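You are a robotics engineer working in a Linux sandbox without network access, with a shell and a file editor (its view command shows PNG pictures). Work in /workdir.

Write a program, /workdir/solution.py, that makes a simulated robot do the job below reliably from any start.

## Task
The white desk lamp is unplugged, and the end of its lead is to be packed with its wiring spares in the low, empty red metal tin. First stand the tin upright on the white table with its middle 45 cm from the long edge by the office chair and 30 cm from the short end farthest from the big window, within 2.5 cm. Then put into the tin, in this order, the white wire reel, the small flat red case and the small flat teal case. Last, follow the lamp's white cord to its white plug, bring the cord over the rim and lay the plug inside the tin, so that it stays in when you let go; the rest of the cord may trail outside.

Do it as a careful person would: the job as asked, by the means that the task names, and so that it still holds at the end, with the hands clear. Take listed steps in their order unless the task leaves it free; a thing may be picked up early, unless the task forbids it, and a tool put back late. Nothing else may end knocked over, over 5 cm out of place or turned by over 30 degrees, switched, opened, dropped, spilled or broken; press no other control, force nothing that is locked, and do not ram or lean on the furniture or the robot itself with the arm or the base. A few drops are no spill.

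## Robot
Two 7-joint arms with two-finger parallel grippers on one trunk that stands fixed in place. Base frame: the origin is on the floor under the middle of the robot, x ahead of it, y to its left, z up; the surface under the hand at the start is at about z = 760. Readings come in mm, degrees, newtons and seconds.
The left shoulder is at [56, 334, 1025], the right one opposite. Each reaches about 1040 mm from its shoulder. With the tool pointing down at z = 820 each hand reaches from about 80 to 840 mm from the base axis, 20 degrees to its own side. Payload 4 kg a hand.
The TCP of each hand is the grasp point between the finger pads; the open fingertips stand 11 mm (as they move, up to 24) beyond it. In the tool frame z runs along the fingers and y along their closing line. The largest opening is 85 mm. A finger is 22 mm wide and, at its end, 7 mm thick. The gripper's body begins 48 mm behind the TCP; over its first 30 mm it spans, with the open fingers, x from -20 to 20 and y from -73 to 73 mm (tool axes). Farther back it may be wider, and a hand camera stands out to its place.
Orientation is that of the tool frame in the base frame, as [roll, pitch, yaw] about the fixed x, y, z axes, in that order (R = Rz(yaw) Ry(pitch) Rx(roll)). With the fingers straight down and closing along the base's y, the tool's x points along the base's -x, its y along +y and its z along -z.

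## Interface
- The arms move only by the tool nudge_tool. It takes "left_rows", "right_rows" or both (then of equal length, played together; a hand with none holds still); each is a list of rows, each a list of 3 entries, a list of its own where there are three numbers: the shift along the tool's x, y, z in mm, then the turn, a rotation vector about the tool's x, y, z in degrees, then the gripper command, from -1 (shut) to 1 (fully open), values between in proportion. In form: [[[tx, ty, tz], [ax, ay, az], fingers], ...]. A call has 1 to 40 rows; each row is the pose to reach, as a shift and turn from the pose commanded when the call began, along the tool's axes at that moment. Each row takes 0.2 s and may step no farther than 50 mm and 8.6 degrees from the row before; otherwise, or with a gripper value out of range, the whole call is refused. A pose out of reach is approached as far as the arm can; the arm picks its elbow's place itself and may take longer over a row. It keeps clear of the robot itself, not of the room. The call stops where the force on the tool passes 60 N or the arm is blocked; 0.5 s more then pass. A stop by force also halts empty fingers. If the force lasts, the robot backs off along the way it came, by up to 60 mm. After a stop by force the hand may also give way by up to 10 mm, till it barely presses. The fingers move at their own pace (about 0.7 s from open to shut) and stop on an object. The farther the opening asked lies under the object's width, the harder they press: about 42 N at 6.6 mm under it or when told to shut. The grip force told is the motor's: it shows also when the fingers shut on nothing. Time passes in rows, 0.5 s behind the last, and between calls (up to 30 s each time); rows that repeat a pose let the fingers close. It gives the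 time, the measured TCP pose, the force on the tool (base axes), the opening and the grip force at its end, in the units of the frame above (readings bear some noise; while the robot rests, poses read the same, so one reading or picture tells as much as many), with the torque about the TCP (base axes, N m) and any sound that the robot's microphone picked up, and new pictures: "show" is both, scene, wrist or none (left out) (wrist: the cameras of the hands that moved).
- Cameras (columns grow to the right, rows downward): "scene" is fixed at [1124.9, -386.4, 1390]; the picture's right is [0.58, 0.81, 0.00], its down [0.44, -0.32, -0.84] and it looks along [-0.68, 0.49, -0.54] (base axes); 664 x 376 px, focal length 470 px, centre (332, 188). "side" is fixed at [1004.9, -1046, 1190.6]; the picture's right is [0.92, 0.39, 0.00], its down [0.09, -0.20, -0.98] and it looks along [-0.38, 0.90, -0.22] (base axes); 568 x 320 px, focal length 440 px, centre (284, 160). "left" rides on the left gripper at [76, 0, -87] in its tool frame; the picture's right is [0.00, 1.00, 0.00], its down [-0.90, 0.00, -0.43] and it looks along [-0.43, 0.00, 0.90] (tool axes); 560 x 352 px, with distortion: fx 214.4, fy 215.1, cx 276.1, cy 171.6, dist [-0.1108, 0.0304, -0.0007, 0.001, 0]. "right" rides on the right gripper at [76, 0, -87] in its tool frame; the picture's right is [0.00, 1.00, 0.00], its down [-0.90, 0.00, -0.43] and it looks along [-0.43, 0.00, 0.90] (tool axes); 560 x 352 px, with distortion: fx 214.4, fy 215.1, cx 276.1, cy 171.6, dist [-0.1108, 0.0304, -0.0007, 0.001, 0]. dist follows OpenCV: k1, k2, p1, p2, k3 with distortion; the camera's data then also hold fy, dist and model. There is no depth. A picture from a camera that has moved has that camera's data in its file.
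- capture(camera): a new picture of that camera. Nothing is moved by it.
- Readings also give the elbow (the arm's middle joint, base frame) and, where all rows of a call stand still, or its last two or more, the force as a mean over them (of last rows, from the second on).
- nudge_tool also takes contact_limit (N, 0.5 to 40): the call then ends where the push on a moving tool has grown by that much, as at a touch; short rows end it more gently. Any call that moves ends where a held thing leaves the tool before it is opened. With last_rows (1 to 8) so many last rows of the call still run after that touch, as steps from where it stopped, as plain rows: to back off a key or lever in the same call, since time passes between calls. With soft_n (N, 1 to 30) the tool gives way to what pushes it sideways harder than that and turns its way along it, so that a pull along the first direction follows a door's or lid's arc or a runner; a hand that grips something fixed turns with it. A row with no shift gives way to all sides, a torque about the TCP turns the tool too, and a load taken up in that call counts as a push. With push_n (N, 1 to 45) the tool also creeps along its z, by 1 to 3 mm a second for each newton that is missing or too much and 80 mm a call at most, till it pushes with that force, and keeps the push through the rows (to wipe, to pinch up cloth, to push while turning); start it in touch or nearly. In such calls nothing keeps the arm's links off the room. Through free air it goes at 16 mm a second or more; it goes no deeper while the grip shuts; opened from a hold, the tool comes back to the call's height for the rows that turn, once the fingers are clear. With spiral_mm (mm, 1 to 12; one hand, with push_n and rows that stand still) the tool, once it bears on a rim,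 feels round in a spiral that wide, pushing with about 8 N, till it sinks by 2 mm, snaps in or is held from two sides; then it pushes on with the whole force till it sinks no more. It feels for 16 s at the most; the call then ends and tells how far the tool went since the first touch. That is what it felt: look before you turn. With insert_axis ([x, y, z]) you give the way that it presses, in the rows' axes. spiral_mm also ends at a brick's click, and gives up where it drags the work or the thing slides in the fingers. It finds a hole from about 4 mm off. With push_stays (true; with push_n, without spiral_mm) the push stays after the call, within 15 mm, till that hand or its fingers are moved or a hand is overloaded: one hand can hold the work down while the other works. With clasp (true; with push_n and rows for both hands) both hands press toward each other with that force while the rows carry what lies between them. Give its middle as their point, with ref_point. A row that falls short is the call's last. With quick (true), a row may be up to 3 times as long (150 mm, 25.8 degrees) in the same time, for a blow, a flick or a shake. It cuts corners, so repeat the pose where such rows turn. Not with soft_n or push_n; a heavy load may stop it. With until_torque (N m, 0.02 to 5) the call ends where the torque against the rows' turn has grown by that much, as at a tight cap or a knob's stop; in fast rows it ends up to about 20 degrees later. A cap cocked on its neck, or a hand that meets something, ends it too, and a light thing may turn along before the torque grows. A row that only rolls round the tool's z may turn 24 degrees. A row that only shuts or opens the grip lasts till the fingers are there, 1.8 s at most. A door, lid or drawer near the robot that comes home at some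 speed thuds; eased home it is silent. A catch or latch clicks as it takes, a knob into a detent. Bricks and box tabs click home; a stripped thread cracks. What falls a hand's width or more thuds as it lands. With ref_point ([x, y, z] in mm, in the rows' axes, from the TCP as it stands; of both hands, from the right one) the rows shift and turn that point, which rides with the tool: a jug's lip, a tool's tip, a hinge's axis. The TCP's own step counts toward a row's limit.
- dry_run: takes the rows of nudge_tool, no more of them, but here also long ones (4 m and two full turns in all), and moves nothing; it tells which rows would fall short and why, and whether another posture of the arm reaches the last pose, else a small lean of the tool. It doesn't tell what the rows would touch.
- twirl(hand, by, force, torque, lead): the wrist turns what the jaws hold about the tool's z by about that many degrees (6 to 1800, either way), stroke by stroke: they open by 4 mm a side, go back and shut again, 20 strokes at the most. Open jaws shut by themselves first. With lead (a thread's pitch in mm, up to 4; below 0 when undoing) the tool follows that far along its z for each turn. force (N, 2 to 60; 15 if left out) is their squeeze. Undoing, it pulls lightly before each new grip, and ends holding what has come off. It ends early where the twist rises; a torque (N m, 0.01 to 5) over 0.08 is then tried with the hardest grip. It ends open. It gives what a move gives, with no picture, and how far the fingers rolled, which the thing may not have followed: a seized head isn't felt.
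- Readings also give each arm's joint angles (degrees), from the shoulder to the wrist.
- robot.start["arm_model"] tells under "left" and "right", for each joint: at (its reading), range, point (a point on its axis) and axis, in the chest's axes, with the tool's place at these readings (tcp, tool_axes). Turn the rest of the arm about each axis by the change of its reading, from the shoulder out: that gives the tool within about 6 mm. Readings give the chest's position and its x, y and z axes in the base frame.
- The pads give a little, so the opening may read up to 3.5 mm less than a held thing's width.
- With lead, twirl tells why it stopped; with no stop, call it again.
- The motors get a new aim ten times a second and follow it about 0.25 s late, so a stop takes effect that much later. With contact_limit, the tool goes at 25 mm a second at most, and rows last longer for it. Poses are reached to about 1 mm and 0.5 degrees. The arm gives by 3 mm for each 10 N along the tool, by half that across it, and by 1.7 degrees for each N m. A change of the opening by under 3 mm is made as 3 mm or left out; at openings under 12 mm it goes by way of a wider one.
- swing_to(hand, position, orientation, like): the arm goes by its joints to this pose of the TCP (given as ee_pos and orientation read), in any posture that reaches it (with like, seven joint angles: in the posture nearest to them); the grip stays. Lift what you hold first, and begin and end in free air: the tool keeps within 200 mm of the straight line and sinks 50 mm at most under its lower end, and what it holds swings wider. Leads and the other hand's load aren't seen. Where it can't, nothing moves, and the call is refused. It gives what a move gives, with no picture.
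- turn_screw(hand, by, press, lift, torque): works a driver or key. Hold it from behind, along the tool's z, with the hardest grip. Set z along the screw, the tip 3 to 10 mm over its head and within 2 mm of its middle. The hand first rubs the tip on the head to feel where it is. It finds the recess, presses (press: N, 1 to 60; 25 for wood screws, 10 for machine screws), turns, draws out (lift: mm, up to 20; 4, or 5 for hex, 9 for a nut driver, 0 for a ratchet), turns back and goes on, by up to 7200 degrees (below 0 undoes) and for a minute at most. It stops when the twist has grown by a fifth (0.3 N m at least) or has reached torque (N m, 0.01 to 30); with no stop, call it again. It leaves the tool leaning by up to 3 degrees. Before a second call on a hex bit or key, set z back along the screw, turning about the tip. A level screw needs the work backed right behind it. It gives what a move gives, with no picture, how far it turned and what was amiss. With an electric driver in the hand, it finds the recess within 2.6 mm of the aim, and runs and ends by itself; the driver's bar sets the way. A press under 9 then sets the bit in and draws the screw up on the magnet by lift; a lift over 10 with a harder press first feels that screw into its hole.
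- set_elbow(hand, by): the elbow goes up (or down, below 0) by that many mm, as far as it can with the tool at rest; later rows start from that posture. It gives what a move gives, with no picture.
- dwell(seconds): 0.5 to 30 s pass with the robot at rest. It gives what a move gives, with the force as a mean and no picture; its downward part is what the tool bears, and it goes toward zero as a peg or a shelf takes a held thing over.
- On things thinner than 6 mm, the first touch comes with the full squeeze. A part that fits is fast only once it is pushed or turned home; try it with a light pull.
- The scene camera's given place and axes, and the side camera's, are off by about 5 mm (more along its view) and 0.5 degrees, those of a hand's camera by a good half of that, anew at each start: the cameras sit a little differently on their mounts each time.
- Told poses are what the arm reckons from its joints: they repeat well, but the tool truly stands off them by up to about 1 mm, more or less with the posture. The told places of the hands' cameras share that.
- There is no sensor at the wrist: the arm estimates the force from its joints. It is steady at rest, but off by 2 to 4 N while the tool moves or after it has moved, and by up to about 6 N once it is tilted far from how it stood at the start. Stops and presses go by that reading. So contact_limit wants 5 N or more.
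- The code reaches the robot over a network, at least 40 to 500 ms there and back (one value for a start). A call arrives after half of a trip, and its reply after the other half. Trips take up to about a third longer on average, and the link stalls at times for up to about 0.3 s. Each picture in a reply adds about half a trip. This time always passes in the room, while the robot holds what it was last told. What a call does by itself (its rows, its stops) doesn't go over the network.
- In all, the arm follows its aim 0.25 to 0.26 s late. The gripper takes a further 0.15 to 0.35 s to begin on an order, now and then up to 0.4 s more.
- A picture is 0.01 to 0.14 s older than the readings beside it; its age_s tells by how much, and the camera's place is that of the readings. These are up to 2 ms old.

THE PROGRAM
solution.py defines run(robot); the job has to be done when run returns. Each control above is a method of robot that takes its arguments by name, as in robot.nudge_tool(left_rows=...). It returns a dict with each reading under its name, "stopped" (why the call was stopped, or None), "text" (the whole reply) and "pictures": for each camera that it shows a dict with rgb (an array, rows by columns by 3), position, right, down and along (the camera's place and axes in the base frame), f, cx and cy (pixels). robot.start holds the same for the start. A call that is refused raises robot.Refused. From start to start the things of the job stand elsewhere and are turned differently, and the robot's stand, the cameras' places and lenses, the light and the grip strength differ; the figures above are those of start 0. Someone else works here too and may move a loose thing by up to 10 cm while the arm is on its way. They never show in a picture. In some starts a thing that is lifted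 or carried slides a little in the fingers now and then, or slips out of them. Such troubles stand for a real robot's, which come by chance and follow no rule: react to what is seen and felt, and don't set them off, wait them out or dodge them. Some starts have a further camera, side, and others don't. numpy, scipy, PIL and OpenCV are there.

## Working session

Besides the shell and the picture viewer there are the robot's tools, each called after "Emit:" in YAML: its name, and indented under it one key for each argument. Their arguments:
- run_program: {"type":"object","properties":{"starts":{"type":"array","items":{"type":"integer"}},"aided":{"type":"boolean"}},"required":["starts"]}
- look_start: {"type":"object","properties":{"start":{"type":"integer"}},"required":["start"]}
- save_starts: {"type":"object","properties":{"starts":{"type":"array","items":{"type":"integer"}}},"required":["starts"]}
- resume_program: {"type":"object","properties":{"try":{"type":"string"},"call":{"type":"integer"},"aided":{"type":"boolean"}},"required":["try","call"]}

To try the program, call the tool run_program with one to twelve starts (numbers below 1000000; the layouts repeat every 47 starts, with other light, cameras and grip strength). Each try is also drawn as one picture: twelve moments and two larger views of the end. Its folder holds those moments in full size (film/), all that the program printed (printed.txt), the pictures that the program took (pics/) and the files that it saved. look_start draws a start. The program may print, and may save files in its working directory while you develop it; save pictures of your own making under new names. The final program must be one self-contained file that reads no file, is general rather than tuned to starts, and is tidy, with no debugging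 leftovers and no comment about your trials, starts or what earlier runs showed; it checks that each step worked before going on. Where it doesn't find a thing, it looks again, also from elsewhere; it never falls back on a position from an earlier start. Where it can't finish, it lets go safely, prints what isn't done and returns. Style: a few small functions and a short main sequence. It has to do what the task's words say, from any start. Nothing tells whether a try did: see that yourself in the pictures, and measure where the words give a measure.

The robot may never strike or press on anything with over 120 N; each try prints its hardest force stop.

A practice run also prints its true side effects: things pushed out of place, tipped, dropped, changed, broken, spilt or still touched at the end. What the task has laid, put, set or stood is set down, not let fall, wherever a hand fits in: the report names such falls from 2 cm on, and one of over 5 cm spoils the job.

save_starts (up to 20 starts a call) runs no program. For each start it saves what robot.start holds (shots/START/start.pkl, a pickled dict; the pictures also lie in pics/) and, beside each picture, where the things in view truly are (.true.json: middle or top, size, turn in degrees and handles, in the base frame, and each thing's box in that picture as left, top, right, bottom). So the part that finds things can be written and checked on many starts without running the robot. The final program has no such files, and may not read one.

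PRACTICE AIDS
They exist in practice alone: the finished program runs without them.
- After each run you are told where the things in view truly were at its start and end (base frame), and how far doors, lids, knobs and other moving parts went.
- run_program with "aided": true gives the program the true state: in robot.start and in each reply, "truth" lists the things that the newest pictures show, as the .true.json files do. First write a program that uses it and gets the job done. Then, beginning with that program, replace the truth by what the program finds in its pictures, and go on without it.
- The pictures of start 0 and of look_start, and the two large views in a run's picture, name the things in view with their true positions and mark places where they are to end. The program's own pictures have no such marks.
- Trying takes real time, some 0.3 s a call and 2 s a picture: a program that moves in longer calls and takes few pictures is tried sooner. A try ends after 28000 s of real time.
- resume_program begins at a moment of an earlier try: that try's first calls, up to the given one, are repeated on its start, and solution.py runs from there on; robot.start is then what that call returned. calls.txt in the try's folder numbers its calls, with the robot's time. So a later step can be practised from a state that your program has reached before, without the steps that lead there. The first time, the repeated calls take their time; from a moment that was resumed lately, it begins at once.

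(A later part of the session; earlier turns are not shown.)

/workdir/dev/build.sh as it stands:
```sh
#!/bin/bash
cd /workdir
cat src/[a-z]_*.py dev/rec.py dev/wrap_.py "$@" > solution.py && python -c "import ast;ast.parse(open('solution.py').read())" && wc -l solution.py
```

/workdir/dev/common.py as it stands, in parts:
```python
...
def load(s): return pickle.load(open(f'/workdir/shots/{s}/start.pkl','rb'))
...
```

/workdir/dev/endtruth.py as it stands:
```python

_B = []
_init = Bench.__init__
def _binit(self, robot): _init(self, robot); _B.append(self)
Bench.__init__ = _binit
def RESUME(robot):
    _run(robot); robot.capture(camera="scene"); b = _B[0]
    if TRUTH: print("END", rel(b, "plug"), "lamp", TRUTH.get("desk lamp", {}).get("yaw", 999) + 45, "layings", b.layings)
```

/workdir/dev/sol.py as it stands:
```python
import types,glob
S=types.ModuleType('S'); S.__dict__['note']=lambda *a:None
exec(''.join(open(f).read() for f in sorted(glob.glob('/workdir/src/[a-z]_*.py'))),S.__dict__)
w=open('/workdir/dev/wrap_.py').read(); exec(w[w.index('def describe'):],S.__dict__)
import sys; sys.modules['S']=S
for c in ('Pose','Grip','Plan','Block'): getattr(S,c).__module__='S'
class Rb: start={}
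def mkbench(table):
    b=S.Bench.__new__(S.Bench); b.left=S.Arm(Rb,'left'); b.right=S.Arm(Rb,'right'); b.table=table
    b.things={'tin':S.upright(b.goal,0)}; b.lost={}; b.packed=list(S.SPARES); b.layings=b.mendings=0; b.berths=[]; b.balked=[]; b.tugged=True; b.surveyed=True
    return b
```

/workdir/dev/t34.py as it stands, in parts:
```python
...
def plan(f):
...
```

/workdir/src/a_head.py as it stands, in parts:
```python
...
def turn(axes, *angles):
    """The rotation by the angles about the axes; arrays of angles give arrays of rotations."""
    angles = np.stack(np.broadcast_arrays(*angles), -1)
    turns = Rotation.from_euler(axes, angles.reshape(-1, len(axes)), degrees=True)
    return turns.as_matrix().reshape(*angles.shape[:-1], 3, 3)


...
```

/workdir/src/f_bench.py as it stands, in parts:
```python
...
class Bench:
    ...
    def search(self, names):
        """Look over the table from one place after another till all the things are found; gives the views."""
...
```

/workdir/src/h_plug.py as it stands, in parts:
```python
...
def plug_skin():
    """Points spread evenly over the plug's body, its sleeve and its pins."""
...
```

```bash
cd /workdir/dev; cat rec.py | cut -c1-200; cat res8.py; cat t54.py | cut -c1-200
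```

```text
# DEV ONLY
import pickle, time
LOG = []
TRUTH = {}
NAMES = {"scrap tin": "tin", "wire reel": "reel", "clip case": "red case", "washer case": "teal case", "desk lamp plug": "plug"}
_notes = open("notes.txt", "w")
def note(*a):
    s = " ".join(str(np.round(x, 1)) if isinstance(x, (np.ndarray, float, np.floating)) else str(x) for x in a)
    _notes.write(s + "\n"); _notes.flush()
class Recorder:
    def __init__(s, robot):
        s.r = robot; s.start = robot.start; s.Refused = robot.Refused; s.n = 0; s.tag = "start"; s.keep(robot.start, "start", {})
    def keep(s, o, name, kw):
        import inspect
        who = ">".join(f.function for f in inspect.stack(0)[2:9][::-1] if f.function not in ("play", "call", "<module>", "run", "main", "<lambda>"))
        for t in o.get("truth") or []:
            TRUTH[NAMES.get(t["name"], t["name"])] = t
        if o.get("pictures"):
            LOG.append((s.n, who, o)); note(s.n, "pic", list(o["pictures"]), who)
        elif "left_ee_pos" in o:
            side = "right" if "right_rows" in kw or kw.get("hand") == "right" else "left"
            note(s.n, who, side[0], "t", o["time_s"], o[side + "_ee_pos"], o[side + "_orientation"], "F", o[side + "_ft_force"], "w", o[side + "_grip_width"], o[side + "_grasp_force"], [round(j) for j
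    def __getattr__(s, name):
        def call(*a, **kw):
            o = getattr(s.r, name)(*a, **kw); s.n += 1; s.keep(o, name, kw); return o
        return call
    def save(s):
        pickle.dump(LOG, open("log.pkl", "wb"))
_B = []
_init = Bench.__init__
def _binit(self, robot):
    self.left, self.right = Arm(robot, "left"), Arm(robot, "right")
    self.things, self.lost, self.packed, self.cord, self.layings, self.mendings, self.surveyed = {}, {}, list(SPARES), np.zeros((0, 3)), LAYINGS, 0, True
    self.berths = [upright((0, 0, 0), 0)] * LAYINGS; self.balked = []; self.tugged = True
    self.left.asked = self.left.opening
    self.left.look(); robot.capture(camera="scene")
    R = turn("z", -45); tin = np.r_[TRUTH["tin"]["centre"][:2], TABLE]; base = np.array([749.2, 70.8, TABLE])
    goal = GOAL_AT if GOAL_AT is not None else base + 35.355 * np.round((tin - base) / 35.355)
    self.table = Pose(goal - R @ GOAL, R); self.things["tin"] = upright(tin, 0); _B.append(self)
Bench.__init__ = _binit
def RESUME(robot):
    _run(robot); robot.capture(camera="scene"); b = _B[0]
    print("END", rel(b, "plug"), "lamp", TRUTH.get("desk lamp", {}).get("yaw", 999) + 45, "layings", b.layings)
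LAYINGS, GOAL_AT = 1, None
from sol import *
import pickle,numpy as np,sys
from multiprocessing import Pool
F=pickle.load(open('fits2.pkl','rb'))
def one(f):
    run,n,table,pose,cord=f
    b=mkbench(S.Pose(*table)); pose=S.Pose(*pose); b.things['plug']=pose; b.cord=cord
    p=S.plan_laying(b); s=f"{run[-11:]} {n} L{int(run.split('start')[1])%47} "; far=S.apart(pose.p,S.SHOULDER['left'])
    if p is None or (p.mark<-32 and far>850):
        grips=list(S.plug_grips(b)); g2=[g._replace(hold=g.entry) for g in grips]
        p=S.plan_move(b,'plug',g2,S.plug_spots(b,pose),[b.left]); s+='FETCH '
        if p is None: return s+'NONE'
    e=S.compose(pose,p.grip.entry); c=(cord-e.p)@e.R
    throat=(np.abs(c[:,0])<22)&(np.abs(c[:,1])<p.grip.opening/2+12)&(c[:,2]<-12)
    return s+f"{S.describe(b,p)} mark {p.mark:.0f} cordtop {cord[:,2].max()-760 if len(cord) else 0:.0f} n {len(cord)} throat {throat.sum()} zmin {c[throat,2].min() if throat.any() else 0:.0f}"
with Pool(4) as P: out=P.map(one,F)
open(sys.argv[1],'w').write('\n'.join(out)+'\n')
```

```bash
cd /workdir/dev; cat > mine9.py <<'E'
import glob,re,sys,numpy as np,pickle
from scipy.spatial.transform import Rotation as Ro
pats=sys.argv[1:] or ['03[5-9]*','04[1-9]*','05[0-9]*']
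rows=[]
for d in sorted(sum([glob.glob('/workdir/runs/'+p) for p in pats],[])):
    try: L=open(d+'/notes.txt').read().split('\n'); P={n:o for n,w,o in pickle.load(open(d+'/log.pkl','rb'))}
    except: continue
    cur=None;k=0
    for i,l in enumerate(L):
        m=re.search(r"\) (\w+) askew (\d+) tip (\S+) .*BERTH yaw (-?\d+) dip (-?\d+) roll (-?\d+).*strain (\d+)",l)
        if m: plan=m
        m=re.match(r"short ([\d.]+) predicted ([\d.]+)",l)
        if m:
            k+=1
            mm=re.match(r"(\d+) pic",L[i+1])
            if not mm: continue
            T={t['name']:t for t in P[int(mm[1])].get('truth') or []}
            if 'desk lamp plug' not in T or 'scrap tin' not in T: continue
            tin=np.array(T['scrap tin']['centre']); b=np.degrees(np.arctan2(tin[1]-334,tin[0]-58))-35
            R=Ro.from_euler('z',b,degrees=True).as_matrix(); p=(np.array(T['desk lamp plug']['centre'])-[*tin[:2],760])@R
            Q=Ro.from_euler('ZYX',[int(plan[4]),-int(plan[5]),int(plan[6])],degrees=True).as_matrix()
            F=re.search(r"F \[([^\]]*)\]",L[i-1])[1]
            cur=dict(run=d[-12:].replace('start','').strip('_'),L=int(d.split('start')[1])%47,k=k,grip=plan[1],berth=(int(plan[4]),int(plan[5]),int(plan[6])),strain=int(plan[7]),pred=round(float(m[2])-9.5*Q[2,2]),short=float(m[1]),
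                     stop=p.round().astype(int).tolist(),want=(np.array([-22,0])-9.5*Q[:2,2]).round().astype(int).tolist(),tilt=(round(np.degrees(np.arccos(Q[2,2]))),T['desk lamp plug']['tilt']),tintilt=T['scrap tin']['tilt'],pic=int(mm[1]))
        m=re.search(r"in tin:.*plug \[(-?\d+), (-?\d+), (\d+)\] t(\d+)",l)
        if m and cur: cur['end']=[int(x) for x in m.groups()]; rows.append(cur); cur=None
pickle.dump(rows,open('/tmp/rows.pkl','wb'))
ok=lambda r: r['end'][2]<=60 and np.hypot(*r['end'][:2])<36
print(len(rows),sum(map(ok,rows)))
for lo,hi in ((0,52),(52,56),(56,60),(60,64),(64,68),(68,99)):
    x=[r for r in rows if lo<=r['stop'][2]<hi]; print('stop',lo,hi,len(x),sum(map(ok,x)),np.median([r['end'][2] for r in x]) if x else '')
for r in rows:
    if not ok(r): print(r['run'],'L%d'%r['L'],r['k'],r['grip'],r['berth'],'s',r['strain'],'want',r['want'],r['pred'],'stop',r['stop'],'tilt',r['tilt'],'tin',r['tintilt'],'end',r['end'],r['pic'])
E
python mine9.py
```

```text
132 88
stop 0 52 8 7 49.5
stop 52 56 22 16 54.5
stop 56 60 29 27 55.0
stop 60 64 35 25 57.0
stop 64 68 22 9 62.0
stop 68 99 16 4 62.5
036_161 L20 1 face (0, 30, 90) s 151 want [-22, 10] 61 stop [-21, 9, 62] tilt (90, 90) tin 0 end [-26, 20, 63, 97] 159
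036_161 L20 2 sleeve (0, 75, 150) s 4 want [-30, 5] 57 stop [-27, 1, 64] tilt (103, 102) tin 0 end [-26, 4, 63, 94] 198
036_195 L7 1 side (180, 15, 0) s 78 want [-24, 0] 48 stop [-22, 0, 58] tilt (15, 12) tin 0 end [-102, -31, 96, 48] 115
037_220 L32 1 side (0, 15, 0) s 43 want [-20, 0] 50 stop [-18, 0, 53] tilt (15, 7) tin 0 end [-8, -6, 61, 19] 171
037_242 L7 1 face (-120, 15, 90) s 26 want [-14, -5] 63 stop [-12, -2, 74] tilt (90, 91) tin 0 end [-15, 7, 66, 81] 133
038_235 L0 1 side (0, 15, 0) s 119 want [-20, 0] 50 stop [-20, 2, 51] tilt (15, 9) tin 0 end [-129, 35, 19, 63] 183
039_302 L20 1 end (150, 15, 30) s 86 want [-26, -3] 57 stop [-21, 0, 67] tilt (33, 33) tin 0 end [-10, 13, 61, 30] 167
041_353 L24 1 side (180, 0, 0) s 49 want [-22, 0] 52 stop [-20, -1, 68] tilt (0, 2) tin 0 end [-22, -2, 61, 31] 152
041_353 L24 2 side (90, 45, 0) s 62 want [-22, 7] 49 stop [-21, 10, 54] tilt (45, 48) tin 0 end [-27, 5, 62, 48] 194
041_353 L24 3 side (75, 45, 0) s 50 want [-20, 6] 49 stop [-18, 8, 67] tilt (45, 47) tin 0 end [-22, 22, 69, 17] 235
041_400 L24 1 side (180, 0, 0) s 41 want [-22, 0] 52 stop [-21, 2, 68] tilt (0, 1) tin 0 end [-23, 1, 62, 32] 155
041_447 L24 1 side (180, 0, 0) s 40 want [-22, 0] 52 stop [-21, 1, 68] tilt (0, 2) tin 0 end [-23, -2, 61, 38] 163
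041_494 L24 2 side (90, 45, 0) s 72 want [-22, 7] 49 stop [-21, 10, 55] tilt (45, 50) tin 0 end [-20, 5, 63, 29] 200
042_353 L24 1 side (0, 75, -135) s 37 want [-28, -7] 57 stop [-28, -8, 70] tilt (101, 99) tin 0 end [-26, -4, 69, 113] 158
042_383 L7 1 face (-15, 30, 90) s 107 want [-20, 9] 62 stop [-21, 10, 64] tilt (90, 92) tin 0 end [-15, 22, 78, 103] 135
042_383 L7 2 end (30, 15, 75) s 46 want [-26, 8] 61 stop [-28, 8, 64] tilt (76, 75) tin 0 end [-18, 25, 74, 91] 176
042_383 L7 3 end (90, 15, 15) s 106 want [-24, 2] 43 stop [-25, 3, 62] tilt (21, 19) tin 0 end [-17, 18, 68, 86] 218
042_383 L7 4 end (165, 15, 30) s 126 want [-25, -4] 54 stop [-23, -3, 67] tilt (33, 33) tin 0 end [-21, 13, 67, 155] 261
042_384 L8 1 sleeve (75, 45, 15) s 68 want [-23, 7] 47 stop [-13, 4, 62] tilt (47, 53) tin 0 end [1, 30, 66, 44] 242
042_386 L10 2 side (75, 15, 0) s 79 want [-21, 2] 50 stop [-21, 1, 61] tilt (15, 1) tin 0 end [-23, -2, 66, 23] 218
042_386 L10 3 side (90, 15, 0) s 70 want [-22, 2] 42 stop [-23, 3, 62] tilt (15, 5) tin 0 end [-24, -3, 63, 2] 259
042_387 L11 1 side (0, 15, 0) s 54 want [-20, 0] 50 stop [-21, 0, 52] tilt (15, 8) tin 0 end [-30, -5, 61, 11] 174
042_447 L24 1 sleeve (-30, 30, -45) s 106 want [-22, -7] 57 stop [-20, -4, 61] tilt (52, 52) tin 0 end [-20, 6, 61, 52] 145
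045_403 L27 1 side (180, 15, 0) s 37 want [-24, 0] 48 stop [-21, 2, 56] tilt (15, 4) tin 0 end [-56, -14, 65, 85] 232
045_430 L7 1 face (-15, 30, 90) s 107 want [-20, 9] 62 stop [-21, 10, 64] tilt (90, 90) tin 0 end [-23, 7, 75, 111] 137
045_430 L7 2 end (30, 15, 75) s 47 want [-26, 8] 61 stop [-28, 9, 65] tilt (76, 73) tin 0 end [-20, 26, 75, 93] 179
045_430 L7 3 end (90, 15, 15) s 110 want [-24, 2] 43 stop [-26, 3, 63] tilt (21, 18) tin 0 end [-17, 18, 68, 85] 224
045_477 L7 1 face (-15, 30, 90) s 93 want [-20, 9] 62 stop [-19, 7, 64] tilt (90, 92) tin 0 end [-15, 23, 77, 101] 136
045_477 L7 2 end (30, 15, 75) s 46 want [-26, 8] 61 stop [-28, 7, 63] tilt (76, 72) tin 0 end [-20, 26, 75, 93] 179
045_480 L10 1 side (0, 15, 0) s 44 want [-20, 0] 50 stop [-21, 0, 52] tilt (15, 9) tin 0 end [-7, -6, 61, 16] 141
045_524 L7 1 face (0, 30, 90) s 123 want [-22, 10] 61 stop [-22, 12, 63] tilt (90, 90) tin 0 end [-19, 30, 67, 70] 137
045_541 L24 1 end (120, 15, -60) s 17 want [-15, 5] 61 stop [-10, 2, 72] tilt (61, 64) tin 0 end [-18, 1, 65, 36] 191
045_588 L24 2 sleeve (0, 30, -30) s 62 want [-18, -5] 54 stop [-15, -5, 72] tilt (41, 42) tin 0 end [-15, 12, 63, 68] 206
045_588 L24 3 sleeve (-45, 75, -30) s 44 want [-20, -9] 53 stop [-17, -7, 74] tilt (77, 78) tin 0 end [-22, 4, 66, 86] 243
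045_635 L24 1 side (180, 0, 0) s 61 want [-22, 0] 52 stop [-23, -1, 69] tilt (0, 2) tin 0 end [-22, -4, 61, 40] 160
045_635 L24 2 side (90, 60, 0) s 65 want [-22, 8] 52 stop [-19, 14, 68] tilt (60, 59) tin 0 end [-23, 17, 65, 31] 203
045_635 L24 3 side (180, 15, 0) s 24 want [-24, 0] 48 stop [-22, -1, 64] tilt (15, 11) tin 0 end [-27, 1, 61, 33] 246
052_717 L12 2 sleeve (90, 60, 0) s 48 want [-22, 8] 52 stop [-22, 2, 71] tilt (60, 119) tin 0 end [-18, 13, 70, 108] 207
052_717 L12 3 sleeve (-75, 60, 0) s 48 want [-20, -8] 49 stop [-19, -10, 64] tilt (60, 67) tin 0 end [-19, -11, 64, 92] 249
052_718 L13 1 sleeve (0, 30, 30) s 49 want [-18, 5] 53 stop [-17, 9, 61] tilt (41, 57) tin 0 end [-90, 9, 20, 90] 227
052_719 L14 1 side (0, 60, 0) s 20 want [-14, 0] 63 stop [-11, -2, 67] tilt (60, 53) tin 0 end [6, 24, 64, 43] 160
052_719 L14 2 sleeve (0, 30, -45) s 24 want [-19, -7] 55 stop [-23, -9, 69] tilt (52, 69) tin 0 end [-24, -1, 65, 64] 205
052_725 L20 1 face (0, 30, 90) s 145 want [-22, 10] 61 stop [-19, 8, 64] tilt (90, 90) tin 0 end [-27, 9, 68, 118] 244
052_736 L31 1 side (0, 15, 0) s 41 want [-20, 0] 50 stop [-20, 0, 55] tilt (15, 2) tin 0 end [-7, -6, 61, 25] 166
```

```bash
cd /workdir/dev; cat sol.py | cut -c1-200; cat > t60.py <<'E'
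from sol import *
import numpy as np
from itertools import product
skin=S.plug_skin()[::4]
def H(R,o):
    x,y,z=np.moveaxis(skin@R.transpose(0,2,1)+[*o,0],-1,0)
    wall,stack=np.clip((np.hypot(x,y)-38)/0.115,20,60),np.clip(52+8*(x+3),20,52)
    return (np.maximum(wall,stack)-z).max(1)
for roll in (0,45,90,135,180):
    print('roll',roll)
    for dip in (0,15,30,45,60,75,90):
        R=S.turn('ZYX',np.arange(0,360,30),-dip,roll)
        a=H(R,(-22,0))-9.5*R[:,2,2]
        offs=list(product((-28,-25,-22,-19,-16),(-12,-8,-4,0,4,8,12)))
        b=np.min([np.mean([H(R,np.add(o,e)) for e in ((0,0),(1.5,0),(-1.5,0),(0,1.5),(0,-1.5))],0) for o in offs],0)-9.5*R[:,2,2]
        print('  dip %2d'%dip,' '.join('%2.0f/%2.0f'%v for v in zip(a,b)))
E
python t60.py
```

```text
import types,glob
S=types.ModuleType('S'); S.__dict__['note']=lambda *a:None
exec(''.join(open(f).read() for f in sorted(glob.glob('/workdir/src/[a-z]_*.py'))),S.__dict__)
w=open('/workdir/dev/wrap_.py').read(); exec(w[w.index('def describe'):],S.__dict__)
import sys; sys.modules['S']=S
for c in ('Pose','Grip','Plan','Block'): getattr(S,c).__module__='S'
class Rb: start={}
def mkbench(table):
    b=S.Bench.__new__(S.Bench); b.left=S.Arm(Rb,'left'); b.right=S.Arm(Rb,'right'); b.table=table
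    b.things={'tin':S.upright(b.goal,0)}; b.lost={}; b.packed=list(S.SPARES); b.layings=b.mendings=0; b.berths=[]; b.balked=[]; b.tugged=True; b.surveyed=True
    return b
roll 0
  dip  0 52/53 60/54 60/54 50/50 56/54 56/54 52/53 55/54 58/54 50/50 57/54 57/54
  dip 15 50/51 55/53 57/55 42/45 57/56 58/57 48/52 56/57 56/57 41/45 57/52 56/52
  dip 30 54/55 71/61 60/63 46/48 58/57 57/57 50/52 57/58 60/60 44/47 57/56 58/60
  dip 45 67/65 67/67 67/67 49/51 61/60 75/61 75/59 75/64 75/63 47/49 60/60 67/67
  dip 60 63/63 63/63 63/63 52/53 71/63 71/65 71/67 71/70 71/65 54/55 63/63 64/63
  dip 75 58/58 58/58 58/60 53/55 66/66 66/66 66/66 66/66 66/66 66/57 58/60 58/58
  dip 90 52/52 52/53 66/64 56/57 65/65 60/60 60/60 60/60 65/65 60/58 62/62 52/54
roll 45
  dip  0 59/58 60/60 70/61 70/59 70/61 61/61 56/57 62/57 62/62 62/62 62/62 61/59
  dip 15 59/59 59/59 70/57 70/62 70/64 69/60 60/57 62/58 62/60 62/62 62/62 62/62
  dip 30 56/56 59/59 69/56 69/65 69/67 69/63 61/58 60/59 61/58 61/61 72/67 72/67
  dip 45 68/65 65/56 67/57 67/67 76/67 76/66 76/59 60/60 58/58 59/59 68/68 68/68
  dip 60 64/64 64/60 65/59 66/65 72/68 72/71 72/63 72/62 62/59 57/58 64/64 64/64
  dip 75 58/60 55/57 63/60 66/64 66/66 66/66 66/66 66/65 67/57 56/58 58/58 58/58
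  dip 90 61/60 65/64 65/63 63/62 60/60 60/60 60/61 65/65 60/61 59/60 52/52 52/52
roll 90
  dip  0 66/66 72/67 72/69 72/72 72/69 72/68 66/66 67/68 64/64 64/64 64/64 66/68
  dip 15 65/65 71/65 71/66 71/71 71/71 71/70 67/67 66/67 63/63 63/63 63/63 65/65
  dip 30 61/62 63/62 70/64 70/70 70/70 70/67 65/64 66/66 62/62 62/62 62/62 62/62
  dip 45 65/61 63/62 68/64 68/68 68/68 68/65 62/62 62/62 60/60 60/60 60/60 65/62
  dip 60 68/60 68/62 66/65 66/66 66/66 66/66 63/63 64/62 60/58 58/58 58/58 65/61
  dip 75 56/59 62/64 63/63 63/63 63/63 64/63 66/63 66/63 61/52 55/55 55/55 58/59
  dip 90 56/57 65/65 60/60 60/60 60/60 65/65 60/58 62/62 52/54 52/52 52/53 66/64
roll 135
  dip  0 73/72 74/72 74/64 71/62 74/70 75/73 74/74 73/73 73/71 71/67 68/69 73/72
  dip 15 70/70 70/69 70/61 60/62 70/68 74/71 73/72 72/71 72/68 64/64 69/69 71/71
  dip 30 67/68 62/64 59/57 59/61 67/67 69/71 70/69 69/69 73/61 65/62 70/66 72/70
  dip 45 69/66 61/60 60/57 60/61 68/66 68/68 68/68 66/62 67/54 66/60 70/64 72/67
  dip 60 71/65 59/58 60/58 60/62 69/63 69/67 67/66 61/53 57/52 65/60 62/63 71/64
  dip 75 64/64 59/58 60/59 60/62 68/62 67/62 67/63 54/51 52/52 64/61 54/58 61/61
  dip 90 63/62 60/60 60/60 60/61 65/65 60/61 59/60 52/52 52/52 61/60 65/64 65/63
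roll 180
  dip  0 71/72 78/73 75/73 74/72 76/74 76/75 76/76 78/76 78/74 74/72 75/73 76/73
  dip 15 68/68 75/70 75/70 63/65 75/74 75/74 71/73 76/76 76/76 64/65 76/71 77/70
  dip 30 69/65 73/68 73/68 62/65 74/73 74/72 66/68 73/73 74/73 62/65 74/69 72/68
  dip 45 64/59 75/63 75/68 62/64 74/69 70/68 68/64 70/68 73/70 62/64 75/68 75/66
  dip 60 52/53 63/59 65/67 60/62 71/68 70/67 60/55 70/63 71/66 61/61 71/69 73/61
  dip 75 56/55 57/57 58/61 58/59 70/63 69/56 49/48 63/52 70/63 58/58 57/61 56/58
  dip 90 60/60 60/60 65/65 60/58 62/62 52/54 52/52 52/53 66/64 56/57 65/65 60/60
```

```bash
cd /workdir/dev; bash build.sh dev/endtruth.py
```

```text
1614 solution.py
```

Emit:
run_program:
  starts: [754,756,757,758,760,761,763,767,768,769,770,771]
  aided: true

```text
start 754: the program ran to its end; ended at 305 s after 171 calls; force stops 0; side effects: none; picture: runs/054_start754/film.png
truly, at the start (base frame, mm): scrap tin middle [583.0, 146.0, 790.0], turned 31.0 degrees; wire reel middle [469.0, 66.0, 770.0], turned -165.0 degrees; clip case middle [375.0, -50.0, 767.0], turned -121.0 degrees; washer case middle [674.0, -225.0, 767.0], turned -139.0 degrees; desk lamp plug middle [970.0, 456.0, 781.0], turned 50.0 degrees
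truly, at the end (base frame, mm): scrap tin middle [756.0, 76.0, 790.0], turned 30.0 degrees; wire reel middle [764.0, 65.0, 774.0], turned -175.0 degrees; clip case middle [764.0, 65.0, 791.0], turned -149.0 degrees; washer case middle [765.0, 63.0, 805.0], turned -149.0 degrees; desk lamp plug middle [752.0, 97.0, 811.0], turned 108.0 degrees
truly, parts that move: desk lamp head turns from 0 (shut) to 70 (open) degrees: -0 at the start, -0 to -0 on the way, -0 at the end; desk lamp switch slides from 0 (shut) to 16 (open) mm: 0 at the start, 0 to 0 on the way, 0 at the end
Trouble in putting the reel into the tin: the reel isn't as it was last seen.
The tin stands at its place, packed.
END plug [-20, 9, 51] t10 lamp 0.0 layings 1

start 756: the program ran to its end; ended at 326 s after 193 calls; force stops 0; side effects: none; picture: runs/054_start756/film.png
truly, at the start (base frame, mm): scrap tin middle [494.0, 42.0, 790.0], turned 76.0 degrees; art table top top [1082.0, -403.0, 760.0], turned -45.0 degrees; wire reel middle [330.0, -23.0, 770.0], turned 67.0 degrees; clip case middle [395.0, 121.0, 767.0], turned 49.0 degrees; washer case middle [612.0, -306.0, 767.0], turned 23.0 degrees; desk lamp plug middle [970.0, 527.0, 781.0], turned 53.0 degrees; thread spool middle [714.0, -318.0, 782.0], turned -45.0 degrees
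truly, at the end (base frame, mm): scrap tin middle [754.0, 147.0, 790.0], turned 73.0 degrees; art table top top [1082.0, -403.0, 760.0], turned -45.0 degrees; wire reel middle [759.0, 135.0, 774.0], turned 59.0 degrees; clip case middle [760.0, 134.0, 791.0], turned 23.0 degrees; washer case middle [759.0, 131.0, 805.0], turned 18.0 degrees; desk lamp plug middle [749.0, 167.0, 804.0], turned 108.0 degrees
truly, parts that move: desk lamp head turns from 0 (shut) to 70 (open) degrees: -0 at the start, -0 to -0 on the way, -0 at the end; desk lamp switch slides from 0 (shut) to 16 (open) mm: 0 at the start, 0 to 0 on the way, 0 at the end
The tin stands at its place, packed.
END plug [-19, 9, 44] t14 lamp 0.0 layings 1

start 757: the program ran to its end; ended at 282 s after 154 calls; force stops 0; side effects: none; picture: runs/054_start757/film.png
truly, at the start (base frame, mm): scrap tin middle [685.0, 130.0, 790.0], turned -138.0 degrees; art table top top [1153.0, -473.0, 760.0], turned -45.0 degrees; wire reel middle [586.0, -216.0, 770.0], turned 135.0 degrees; clip case middle [704.0, -100.0, 767.0], turned -28.0 degrees; washer case middle [835.0, -171.0, 767.0], turned 95.0 degrees; desk lamp plug middle [752.0, 320.0, 781.0], turned 106.0 degrees
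truly, at the end (base frame, mm): scrap tin middle [824.0, 72.0, 790.0], turned -137.0 degrees; wire reel middle [832.0, 61.0, 774.0], turned 116.0 degrees; clip case middle [830.0, 62.0, 791.0], turned -145.0 degrees; washer case middle [832.0, 60.0, 805.0], turned 37.0 degrees; desk lamp plug middle [806.0, 81.0, 814.0], turned 162.0 degrees
truly, parts that move: desk lamp head turns from 0 (shut) to 70 (open) degrees: -0 at the start, -0 to -0 on the way, -0 at the end; desk lamp switch slides from 0 (shut) to 16 (open) mm: 0 at the start, 0 to 0 on the way, 0 at the end
The tin stands at its place, packed.
END plug [-18, -9, 54] t0 lamp 0.0 layings 1

start 758: the program ran to its end; ended at 360 s after 209 calls; force stops 0; side effects: none; picture: runs/054_start758/film.png
truly, at the start (base frame, mm): scrap tin middle [477.0, 62.0, 790.0], turned -155.0 degrees; art table top top [1117.0, -509.0, 760.0], turned -45.0 degrees; wire reel middle [709.0, -344.0, 770.0], turned 141.0 degrees; clip case middle [614.0, -120.0, 767.0], turned -62.0 degrees; washer case middle [832.0, -302.0, 767.0], turned -39.0 degrees; desk lamp plug middle [868.0, 121.0, 781.0], turned 124.0 degrees; thread spool middle [750.0, -424.0, 782.0], turned -45.0 degrees
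truly, at the end (base frame, mm): scrap tin middle [790.0, 46.0, 790.0], turned -169.0 degrees; art table top top [1117.0, -509.0, 760.0], turned -45.0 degrees; wire reel middle [793.0, 34.0, 774.0], turned 25.0 degrees; clip case middle [791.0, 33.0, 791.0], turned -171.0 degrees; washer case middle [791.0, 30.0, 806.0], turned 3.0 degrees; desk lamp plug middle [792.0, 67.0, 807.0], turned 93.0 degrees
truly, parts that move: desk lamp head turns from 0 (shut) to 70 (open) degrees: -0 at the start, -0 to -0 on the way, -0 at the end; desk lamp switch slides from 0 (shut) to 16 (open) mm: 0 at the start, 0 to 0 on the way, 0 at the end
Trouble in standing the tin at its place: the tin left the fingers.
The tin stands at its place, packed.
END plug [-17, 13, 47] t11 lamp 0.0 layings 1

start 760: the program ran to its end; ended at 401 s after 192 calls; force stops 0; side effects: none; picture: runs/054_start760/film.png
truly, at the start (base frame, mm): scrap tin middle [682.0, -24.0, 790.0], turned 41.0 degrees; art table top top [1153.0, -473.0, 760.0], turned -45.0 degrees; wire reel middle [813.0, -155.0, 770.0], turned 161.0 degrees; clip case middle [499.0, -45.0, 767.0], turned -122.0 degrees; washer case middle [815.0, -261.0, 767.0], turned -21.0 degrees; desk lamp plug middle [1040.0, 458.0, 781.0], turned 22.0 degrees
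truly, at the end (base frame, mm): scrap tin middle [820.0, 71.0, 790.0], turned 44.0 degrees; wire reel middle [828.0, 60.0, 774.0], turned 62.0 degrees; clip case middle [827.0, 60.0, 791.0], turned -148.0 degrees; washer case middle [827.0, 57.0, 805.0], turned 19.0 degrees; desk lamp plug middle [819.0, 96.0, 809.0], turned 112.0 degrees
truly, parts that move: desk lamp head turns from 0 (shut) to 70 (open) degrees: -0 at the start, -0 to -0 on the way, -0 at the end; desk lamp switch slides from 0 (shut) to 16 (open) mm: 0 at the start, 0 to 0 on the way, 0 at the end
Trouble in standing the tin at its place: the tin isn't as it was last seen.
The tin stands at its place, packed.
END plug [-21, 14, 49] t40 lamp 15.0 layings 1

start 761: the program ran to its end; ended at 306 s after 164 calls; force stops 0; side effects: none; picture: runs/054_start761/film.png
truly, at the start (base frame, mm): scrap tin middle [535.0, -18.0, 790.0], turned 33.0 degrees; art table top top [1117.0, -438.0, 760.0], turned -45.0 degrees; wire reel middle [607.0, -302.0, 770.0], turned -90.0 degrees; clip case middle [673.0, 30.0, 767.0], turned -86.0 degrees; washer case middle [709.0, -153.0, 767.0], turned 84.0 degrees; desk lamp plug middle [1009.0, 492.0, 781.0], turned 102.0 degrees
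truly, at the end (base frame, mm): scrap tin middle [789.0, 105.0, 790.0], turned 40.0 degrees; wire reel middle [797.0, 95.0, 774.0], turned -100.0 degrees; clip case middle [797.0, 94.0, 791.0], turned -143.0 degrees; washer case middle [798.0, 92.0, 805.0], turned 38.0 degrees; desk lamp plug middle [784.0, 124.0, 814.0], turned 132.0 degrees
truly, parts that move: desk lamp head turns from 0 (shut) to 70 (open) degrees: -0 at the start, -0 to -0 on the way, -0 at the end; desk lamp switch slides from 0 (shut) to 16 (open) mm: 0 at the start, 0 to 0 on the way, 0 at the end
Trouble in standing the tin at its place: the tin isn't as it was last seen.
The tin stands at its place, packed.
END plug [-18, 8, 54] t2 lamp 0.0 layings 1

start 763: the program ran to its end; ended at 305 s after 187 calls; force stops 0; side effects: none; picture: runs/054_start763/film.png
truly, at the start (base frame, mm): scrap tin middle [520.0, 31.0, 790.0], turned 158.0 degrees; art table top top [1082.0, -403.0, 760.0], turned -45.0 degrees; wire reel middle [328.0, -3.0, 770.0], turned 134.0 degrees; clip case middle [492.0, -164.0, 767.0], turned -59.0 degrees; washer case middle [777.0, -194.0, 767.0], turned 50.0 degrees; desk lamp plug middle [773.0, 272.0, 781.0], turned 72.0 degrees; thread spool middle [714.0, -318.0, 782.0], turned -45.0 degrees
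truly, at the end (base frame, mm): scrap tin middle [750.0, 146.0, 790.0], turned 175.0 degrees; art table top top [1082.0, -403.0, 760.0], turned -45.0 degrees; wire reel middle [757.0, 142.0, 774.0], turned 108.0 degrees; clip case middle [759.0, 136.0, 791.0], turned -141.0 degrees; washer case middle [760.0, 134.0, 805.0], turned 36.0 degrees; desk lamp plug middle [739.0, 158.0, 815.0], turned 80.0 degrees
truly, parts that move: desk lamp head turns from 0 (shut) to 70 (open) degrees: -0 at the start, -0 to -0 on the way, -0 at the end; desk lamp switch slides from 0 (shut) to 16 (open) mm: 0 at the start, 0 to 0 on the way, 0 at the end
The tin stands at its place, packed.
END plug [-16, -1, 55] t20 lamp 0.0 layings 1

start 767: the program ran to its end; ended at 348 s after 185 calls; force stops 0; side effects: none; picture: runs/054_start767/film.png
truly, at the start (base frame, mm): scrap tin middle [654.0, -32.0, 790.0], turned -155.0 degrees; art table top top [1117.0, -509.0, 760.0], turned -45.0 degrees; wire reel middle [416.0, -124.0, 770.0], turned -131.0 degrees; clip case middle [462.0, -54.0, 767.0], turned -80.0 degrees; washer case middle [845.0, -402.0, 767.0], turned 93.0 degrees; desk lamp plug middle [815.0, 159.0, 780.0], turned -37.0 degrees
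truly, at the end (base frame, mm): scrap tin middle [785.0, 35.0, 790.0], turned -145.0 degrees; wire reel middle [793.0, 24.0, 774.0], turned -163.0 degrees; clip case middle [792.0, 25.0, 791.0], turned -147.0 degrees; washer case middle [793.0, 21.0, 805.0], turned 33.0 degrees; desk lamp plug middle [772.0, 49.0, 810.0], turned 43.0 degrees
truly, parts that move: desk lamp head turns from 0 (shut) to 70 (open) degrees: -0 at the start, -0 to -0 on the way, -0 at the end; desk lamp switch slides from 0 (shut) to 16 (open) mm: 0 at the start, 0 to 0 on the way, 0 at the end
The tin stands at its place, packed.
END plug [-19, -3, 50] t14 lamp 0.0 layings 1

start 768: the program ran to its end; ended at 251 s after 132 calls; force stops 0; side effects: none; picture: runs/054_start768/film.png
truly, at the start (base frame, mm): scrap tin middle [645.0, 204.0, 790.0], turned 176.0 degrees; art table top top [1082.0, -403.0, 760.0], turned -45.0 degrees; wire reel middle [663.0, 43.0, 770.0], turned 176.0 degrees; clip case middle [482.0, 134.0, 767.0], turned 97.0 degrees; washer case middle [419.0, -117.0, 767.0], turned -62.0 degrees; desk lamp plug middle [694.0, 316.0, 781.0], turned 52.0 degrees
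truly, at the end (base frame, mm): scrap tin middle [752.0, 145.0, 790.0], turned 175.0 degrees; art table top top [1082.0, -403.0, 760.0], turned -45.0 degrees; wire reel middle [761.0, 135.0, 774.0], turned 150.0 degrees; clip case middle [760.0, 135.0, 791.0], turned 40.0 degrees; washer case middle [765.0, 135.0, 805.0], turned -131.0 degrees; desk lamp plug middle [735.0, 153.0, 812.0], turned 80.0 degrees
truly, parts that move: desk lamp head turns from 0 (shut) to 70 (open) degrees: -0 at the start, -0 to -0 on the way, -0 at the end; desk lamp switch slides from 0 (shut) to 16 (open) mm: 0 at the start, 0 to 0 on the way, 0 at the end
The tin stands at its place, packed.
END plug [-17, -8, 52] t8 lamp 0.0 layings 1

start 769: the program ran to its end; ended at 296 s after 150 calls; force stops 0; side effects: none; picture: runs/054_start769/film.png
truly, at the start (base frame, mm): scrap tin middle [862.0, 196.0, 790.0], turned -60.0 degrees; art table top top [1153.0, -403.0, 760.0], turned -45.0 degrees; wire reel middle [470.0, -80.0, 770.0], turned -121.0 degrees; clip case middle [578.0, -194.0, 767.0], turned -145.0 degrees; washer case middle [798.0, -188.0, 767.0], turned -7.0 degrees; desk lamp plug middle [748.0, 302.0, 780.0], turned 153.0 degrees
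truly, at the end (base frame, mm): scrap tin middle [809.0, 139.0, 790.0], turned -14.0 degrees; art table top top [1153.0, -403.0, 760.0], turned -45.0 degrees; wire reel middle [822.0, 135.0, 774.0], turned -91.0 degrees; clip case middle [821.0, 135.0, 791.0], turned -111.0 degrees; washer case middle [825.0, 139.0, 805.0], turned 88.0 degrees; desk lamp plug middle [785.0, 145.0, 812.0], turned -175.0 degrees
truly, parts that move: desk lamp head turns from 0 (shut) to 70 (open) degrees: -0 at the start, -0 to -0 on the way, -0 at the end; desk lamp switch slides from 0 (shut) to 16 (open) mm: 0 at the start, 0 to 0 on the way, 0 at the end
The tin stands at its place, packed.
END plug [-20, -14, 52] t27 lamp 0.0 layings 1

start 770: the program ran to its end; ended at 309 s after 167 calls; force stops 0; side effects: none; picture: runs/054_start770/film.png
truly, at the start (base frame, mm): scrap tin middle [725.0, 11.0, 790.0], turned 130.0 degrees; art table top top [1117.0, -438.0, 760.0], turned -45.0 degrees; wire reel middle [610.0, -260.0, 770.0], turned 3.0 degrees; clip case middle [513.0, -81.0, 767.0], turned 56.0 degrees; washer case middle [701.0, -226.0, 767.0], turned 94.0 degrees; desk lamp plug middle [1006.0, 491.0, 781.0], turned 65.0 degrees
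truly, at the end (base frame, mm): scrap tin middle [792.0, 106.0, 790.0], turned 141.0 degrees; wire reel middle [798.0, 94.0, 774.0], turned -1.0 degrees; clip case middle [799.0, 95.0, 791.0], turned 33.0 degrees; washer case middle [800.0, 93.0, 805.0], turned 34.0 degrees; desk lamp plug middle [788.0, 125.0, 813.0], turned 117.0 degrees
truly, parts that move: desk lamp head turns from 0 (shut) to 70 (open) degrees: -0 at the start, -0 to -0 on the way, -0 at the end; desk lamp switch slides from 0 (shut) to 16 (open) mm: 0 at the start, 0 to 0 on the way, 0 at the end
The tin stands at its place, packed.
END plug [-18, 8, 53] t3 lamp 0.0 layings 1

start 771: the program ran to its end; ended at 318 s after 188 calls; force stops 0; side effects: none; picture: runs/054_start771/film.png
truly, at the start (base frame, mm): scrap tin middle [543.0, 238.0, 790.0], turned -49.0 degrees; wire reel middle [496.0, -66.0, 770.0], turned 28.0 degrees; clip case middle [726.0, -4.0, 767.0], turned -5.0 degrees; washer case middle [874.0, -212.0, 767.0], turned -5.0 degrees; desk lamp plug middle [737.0, 81.0, 781.0], turned 123.0 degrees
truly, at the end (base frame, mm): scrap tin middle [825.0, 145.0, 790.0], turned -51.0 degrees; wire reel middle [835.0, 135.0, 774.0], turned 20.0 degrees; clip case middle [834.0, 135.0, 791.0], turned 40.0 degrees; washer case middle [836.0, 133.0, 805.0], turned 41.0 degrees; desk lamp plug middle [810.0, 158.0, 813.0], turned 49.0 degrees
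truly, parts that move: desk lamp head turns from 0 (shut) to 70 (open) degrees: -0 at the start, -0 to -0 on the way, -0 at the end; desk lamp switch slides from 0 (shut) to 16 (open) mm: 0 at the start, 0 to 0 on the way, 0 at the end
Trouble in standing the tin at its place: the tin isn't as it was last seen.
The tin stands at its place, packed.
END plug [-20, -3, 53] t3 lamp 0.0 layings 1
```

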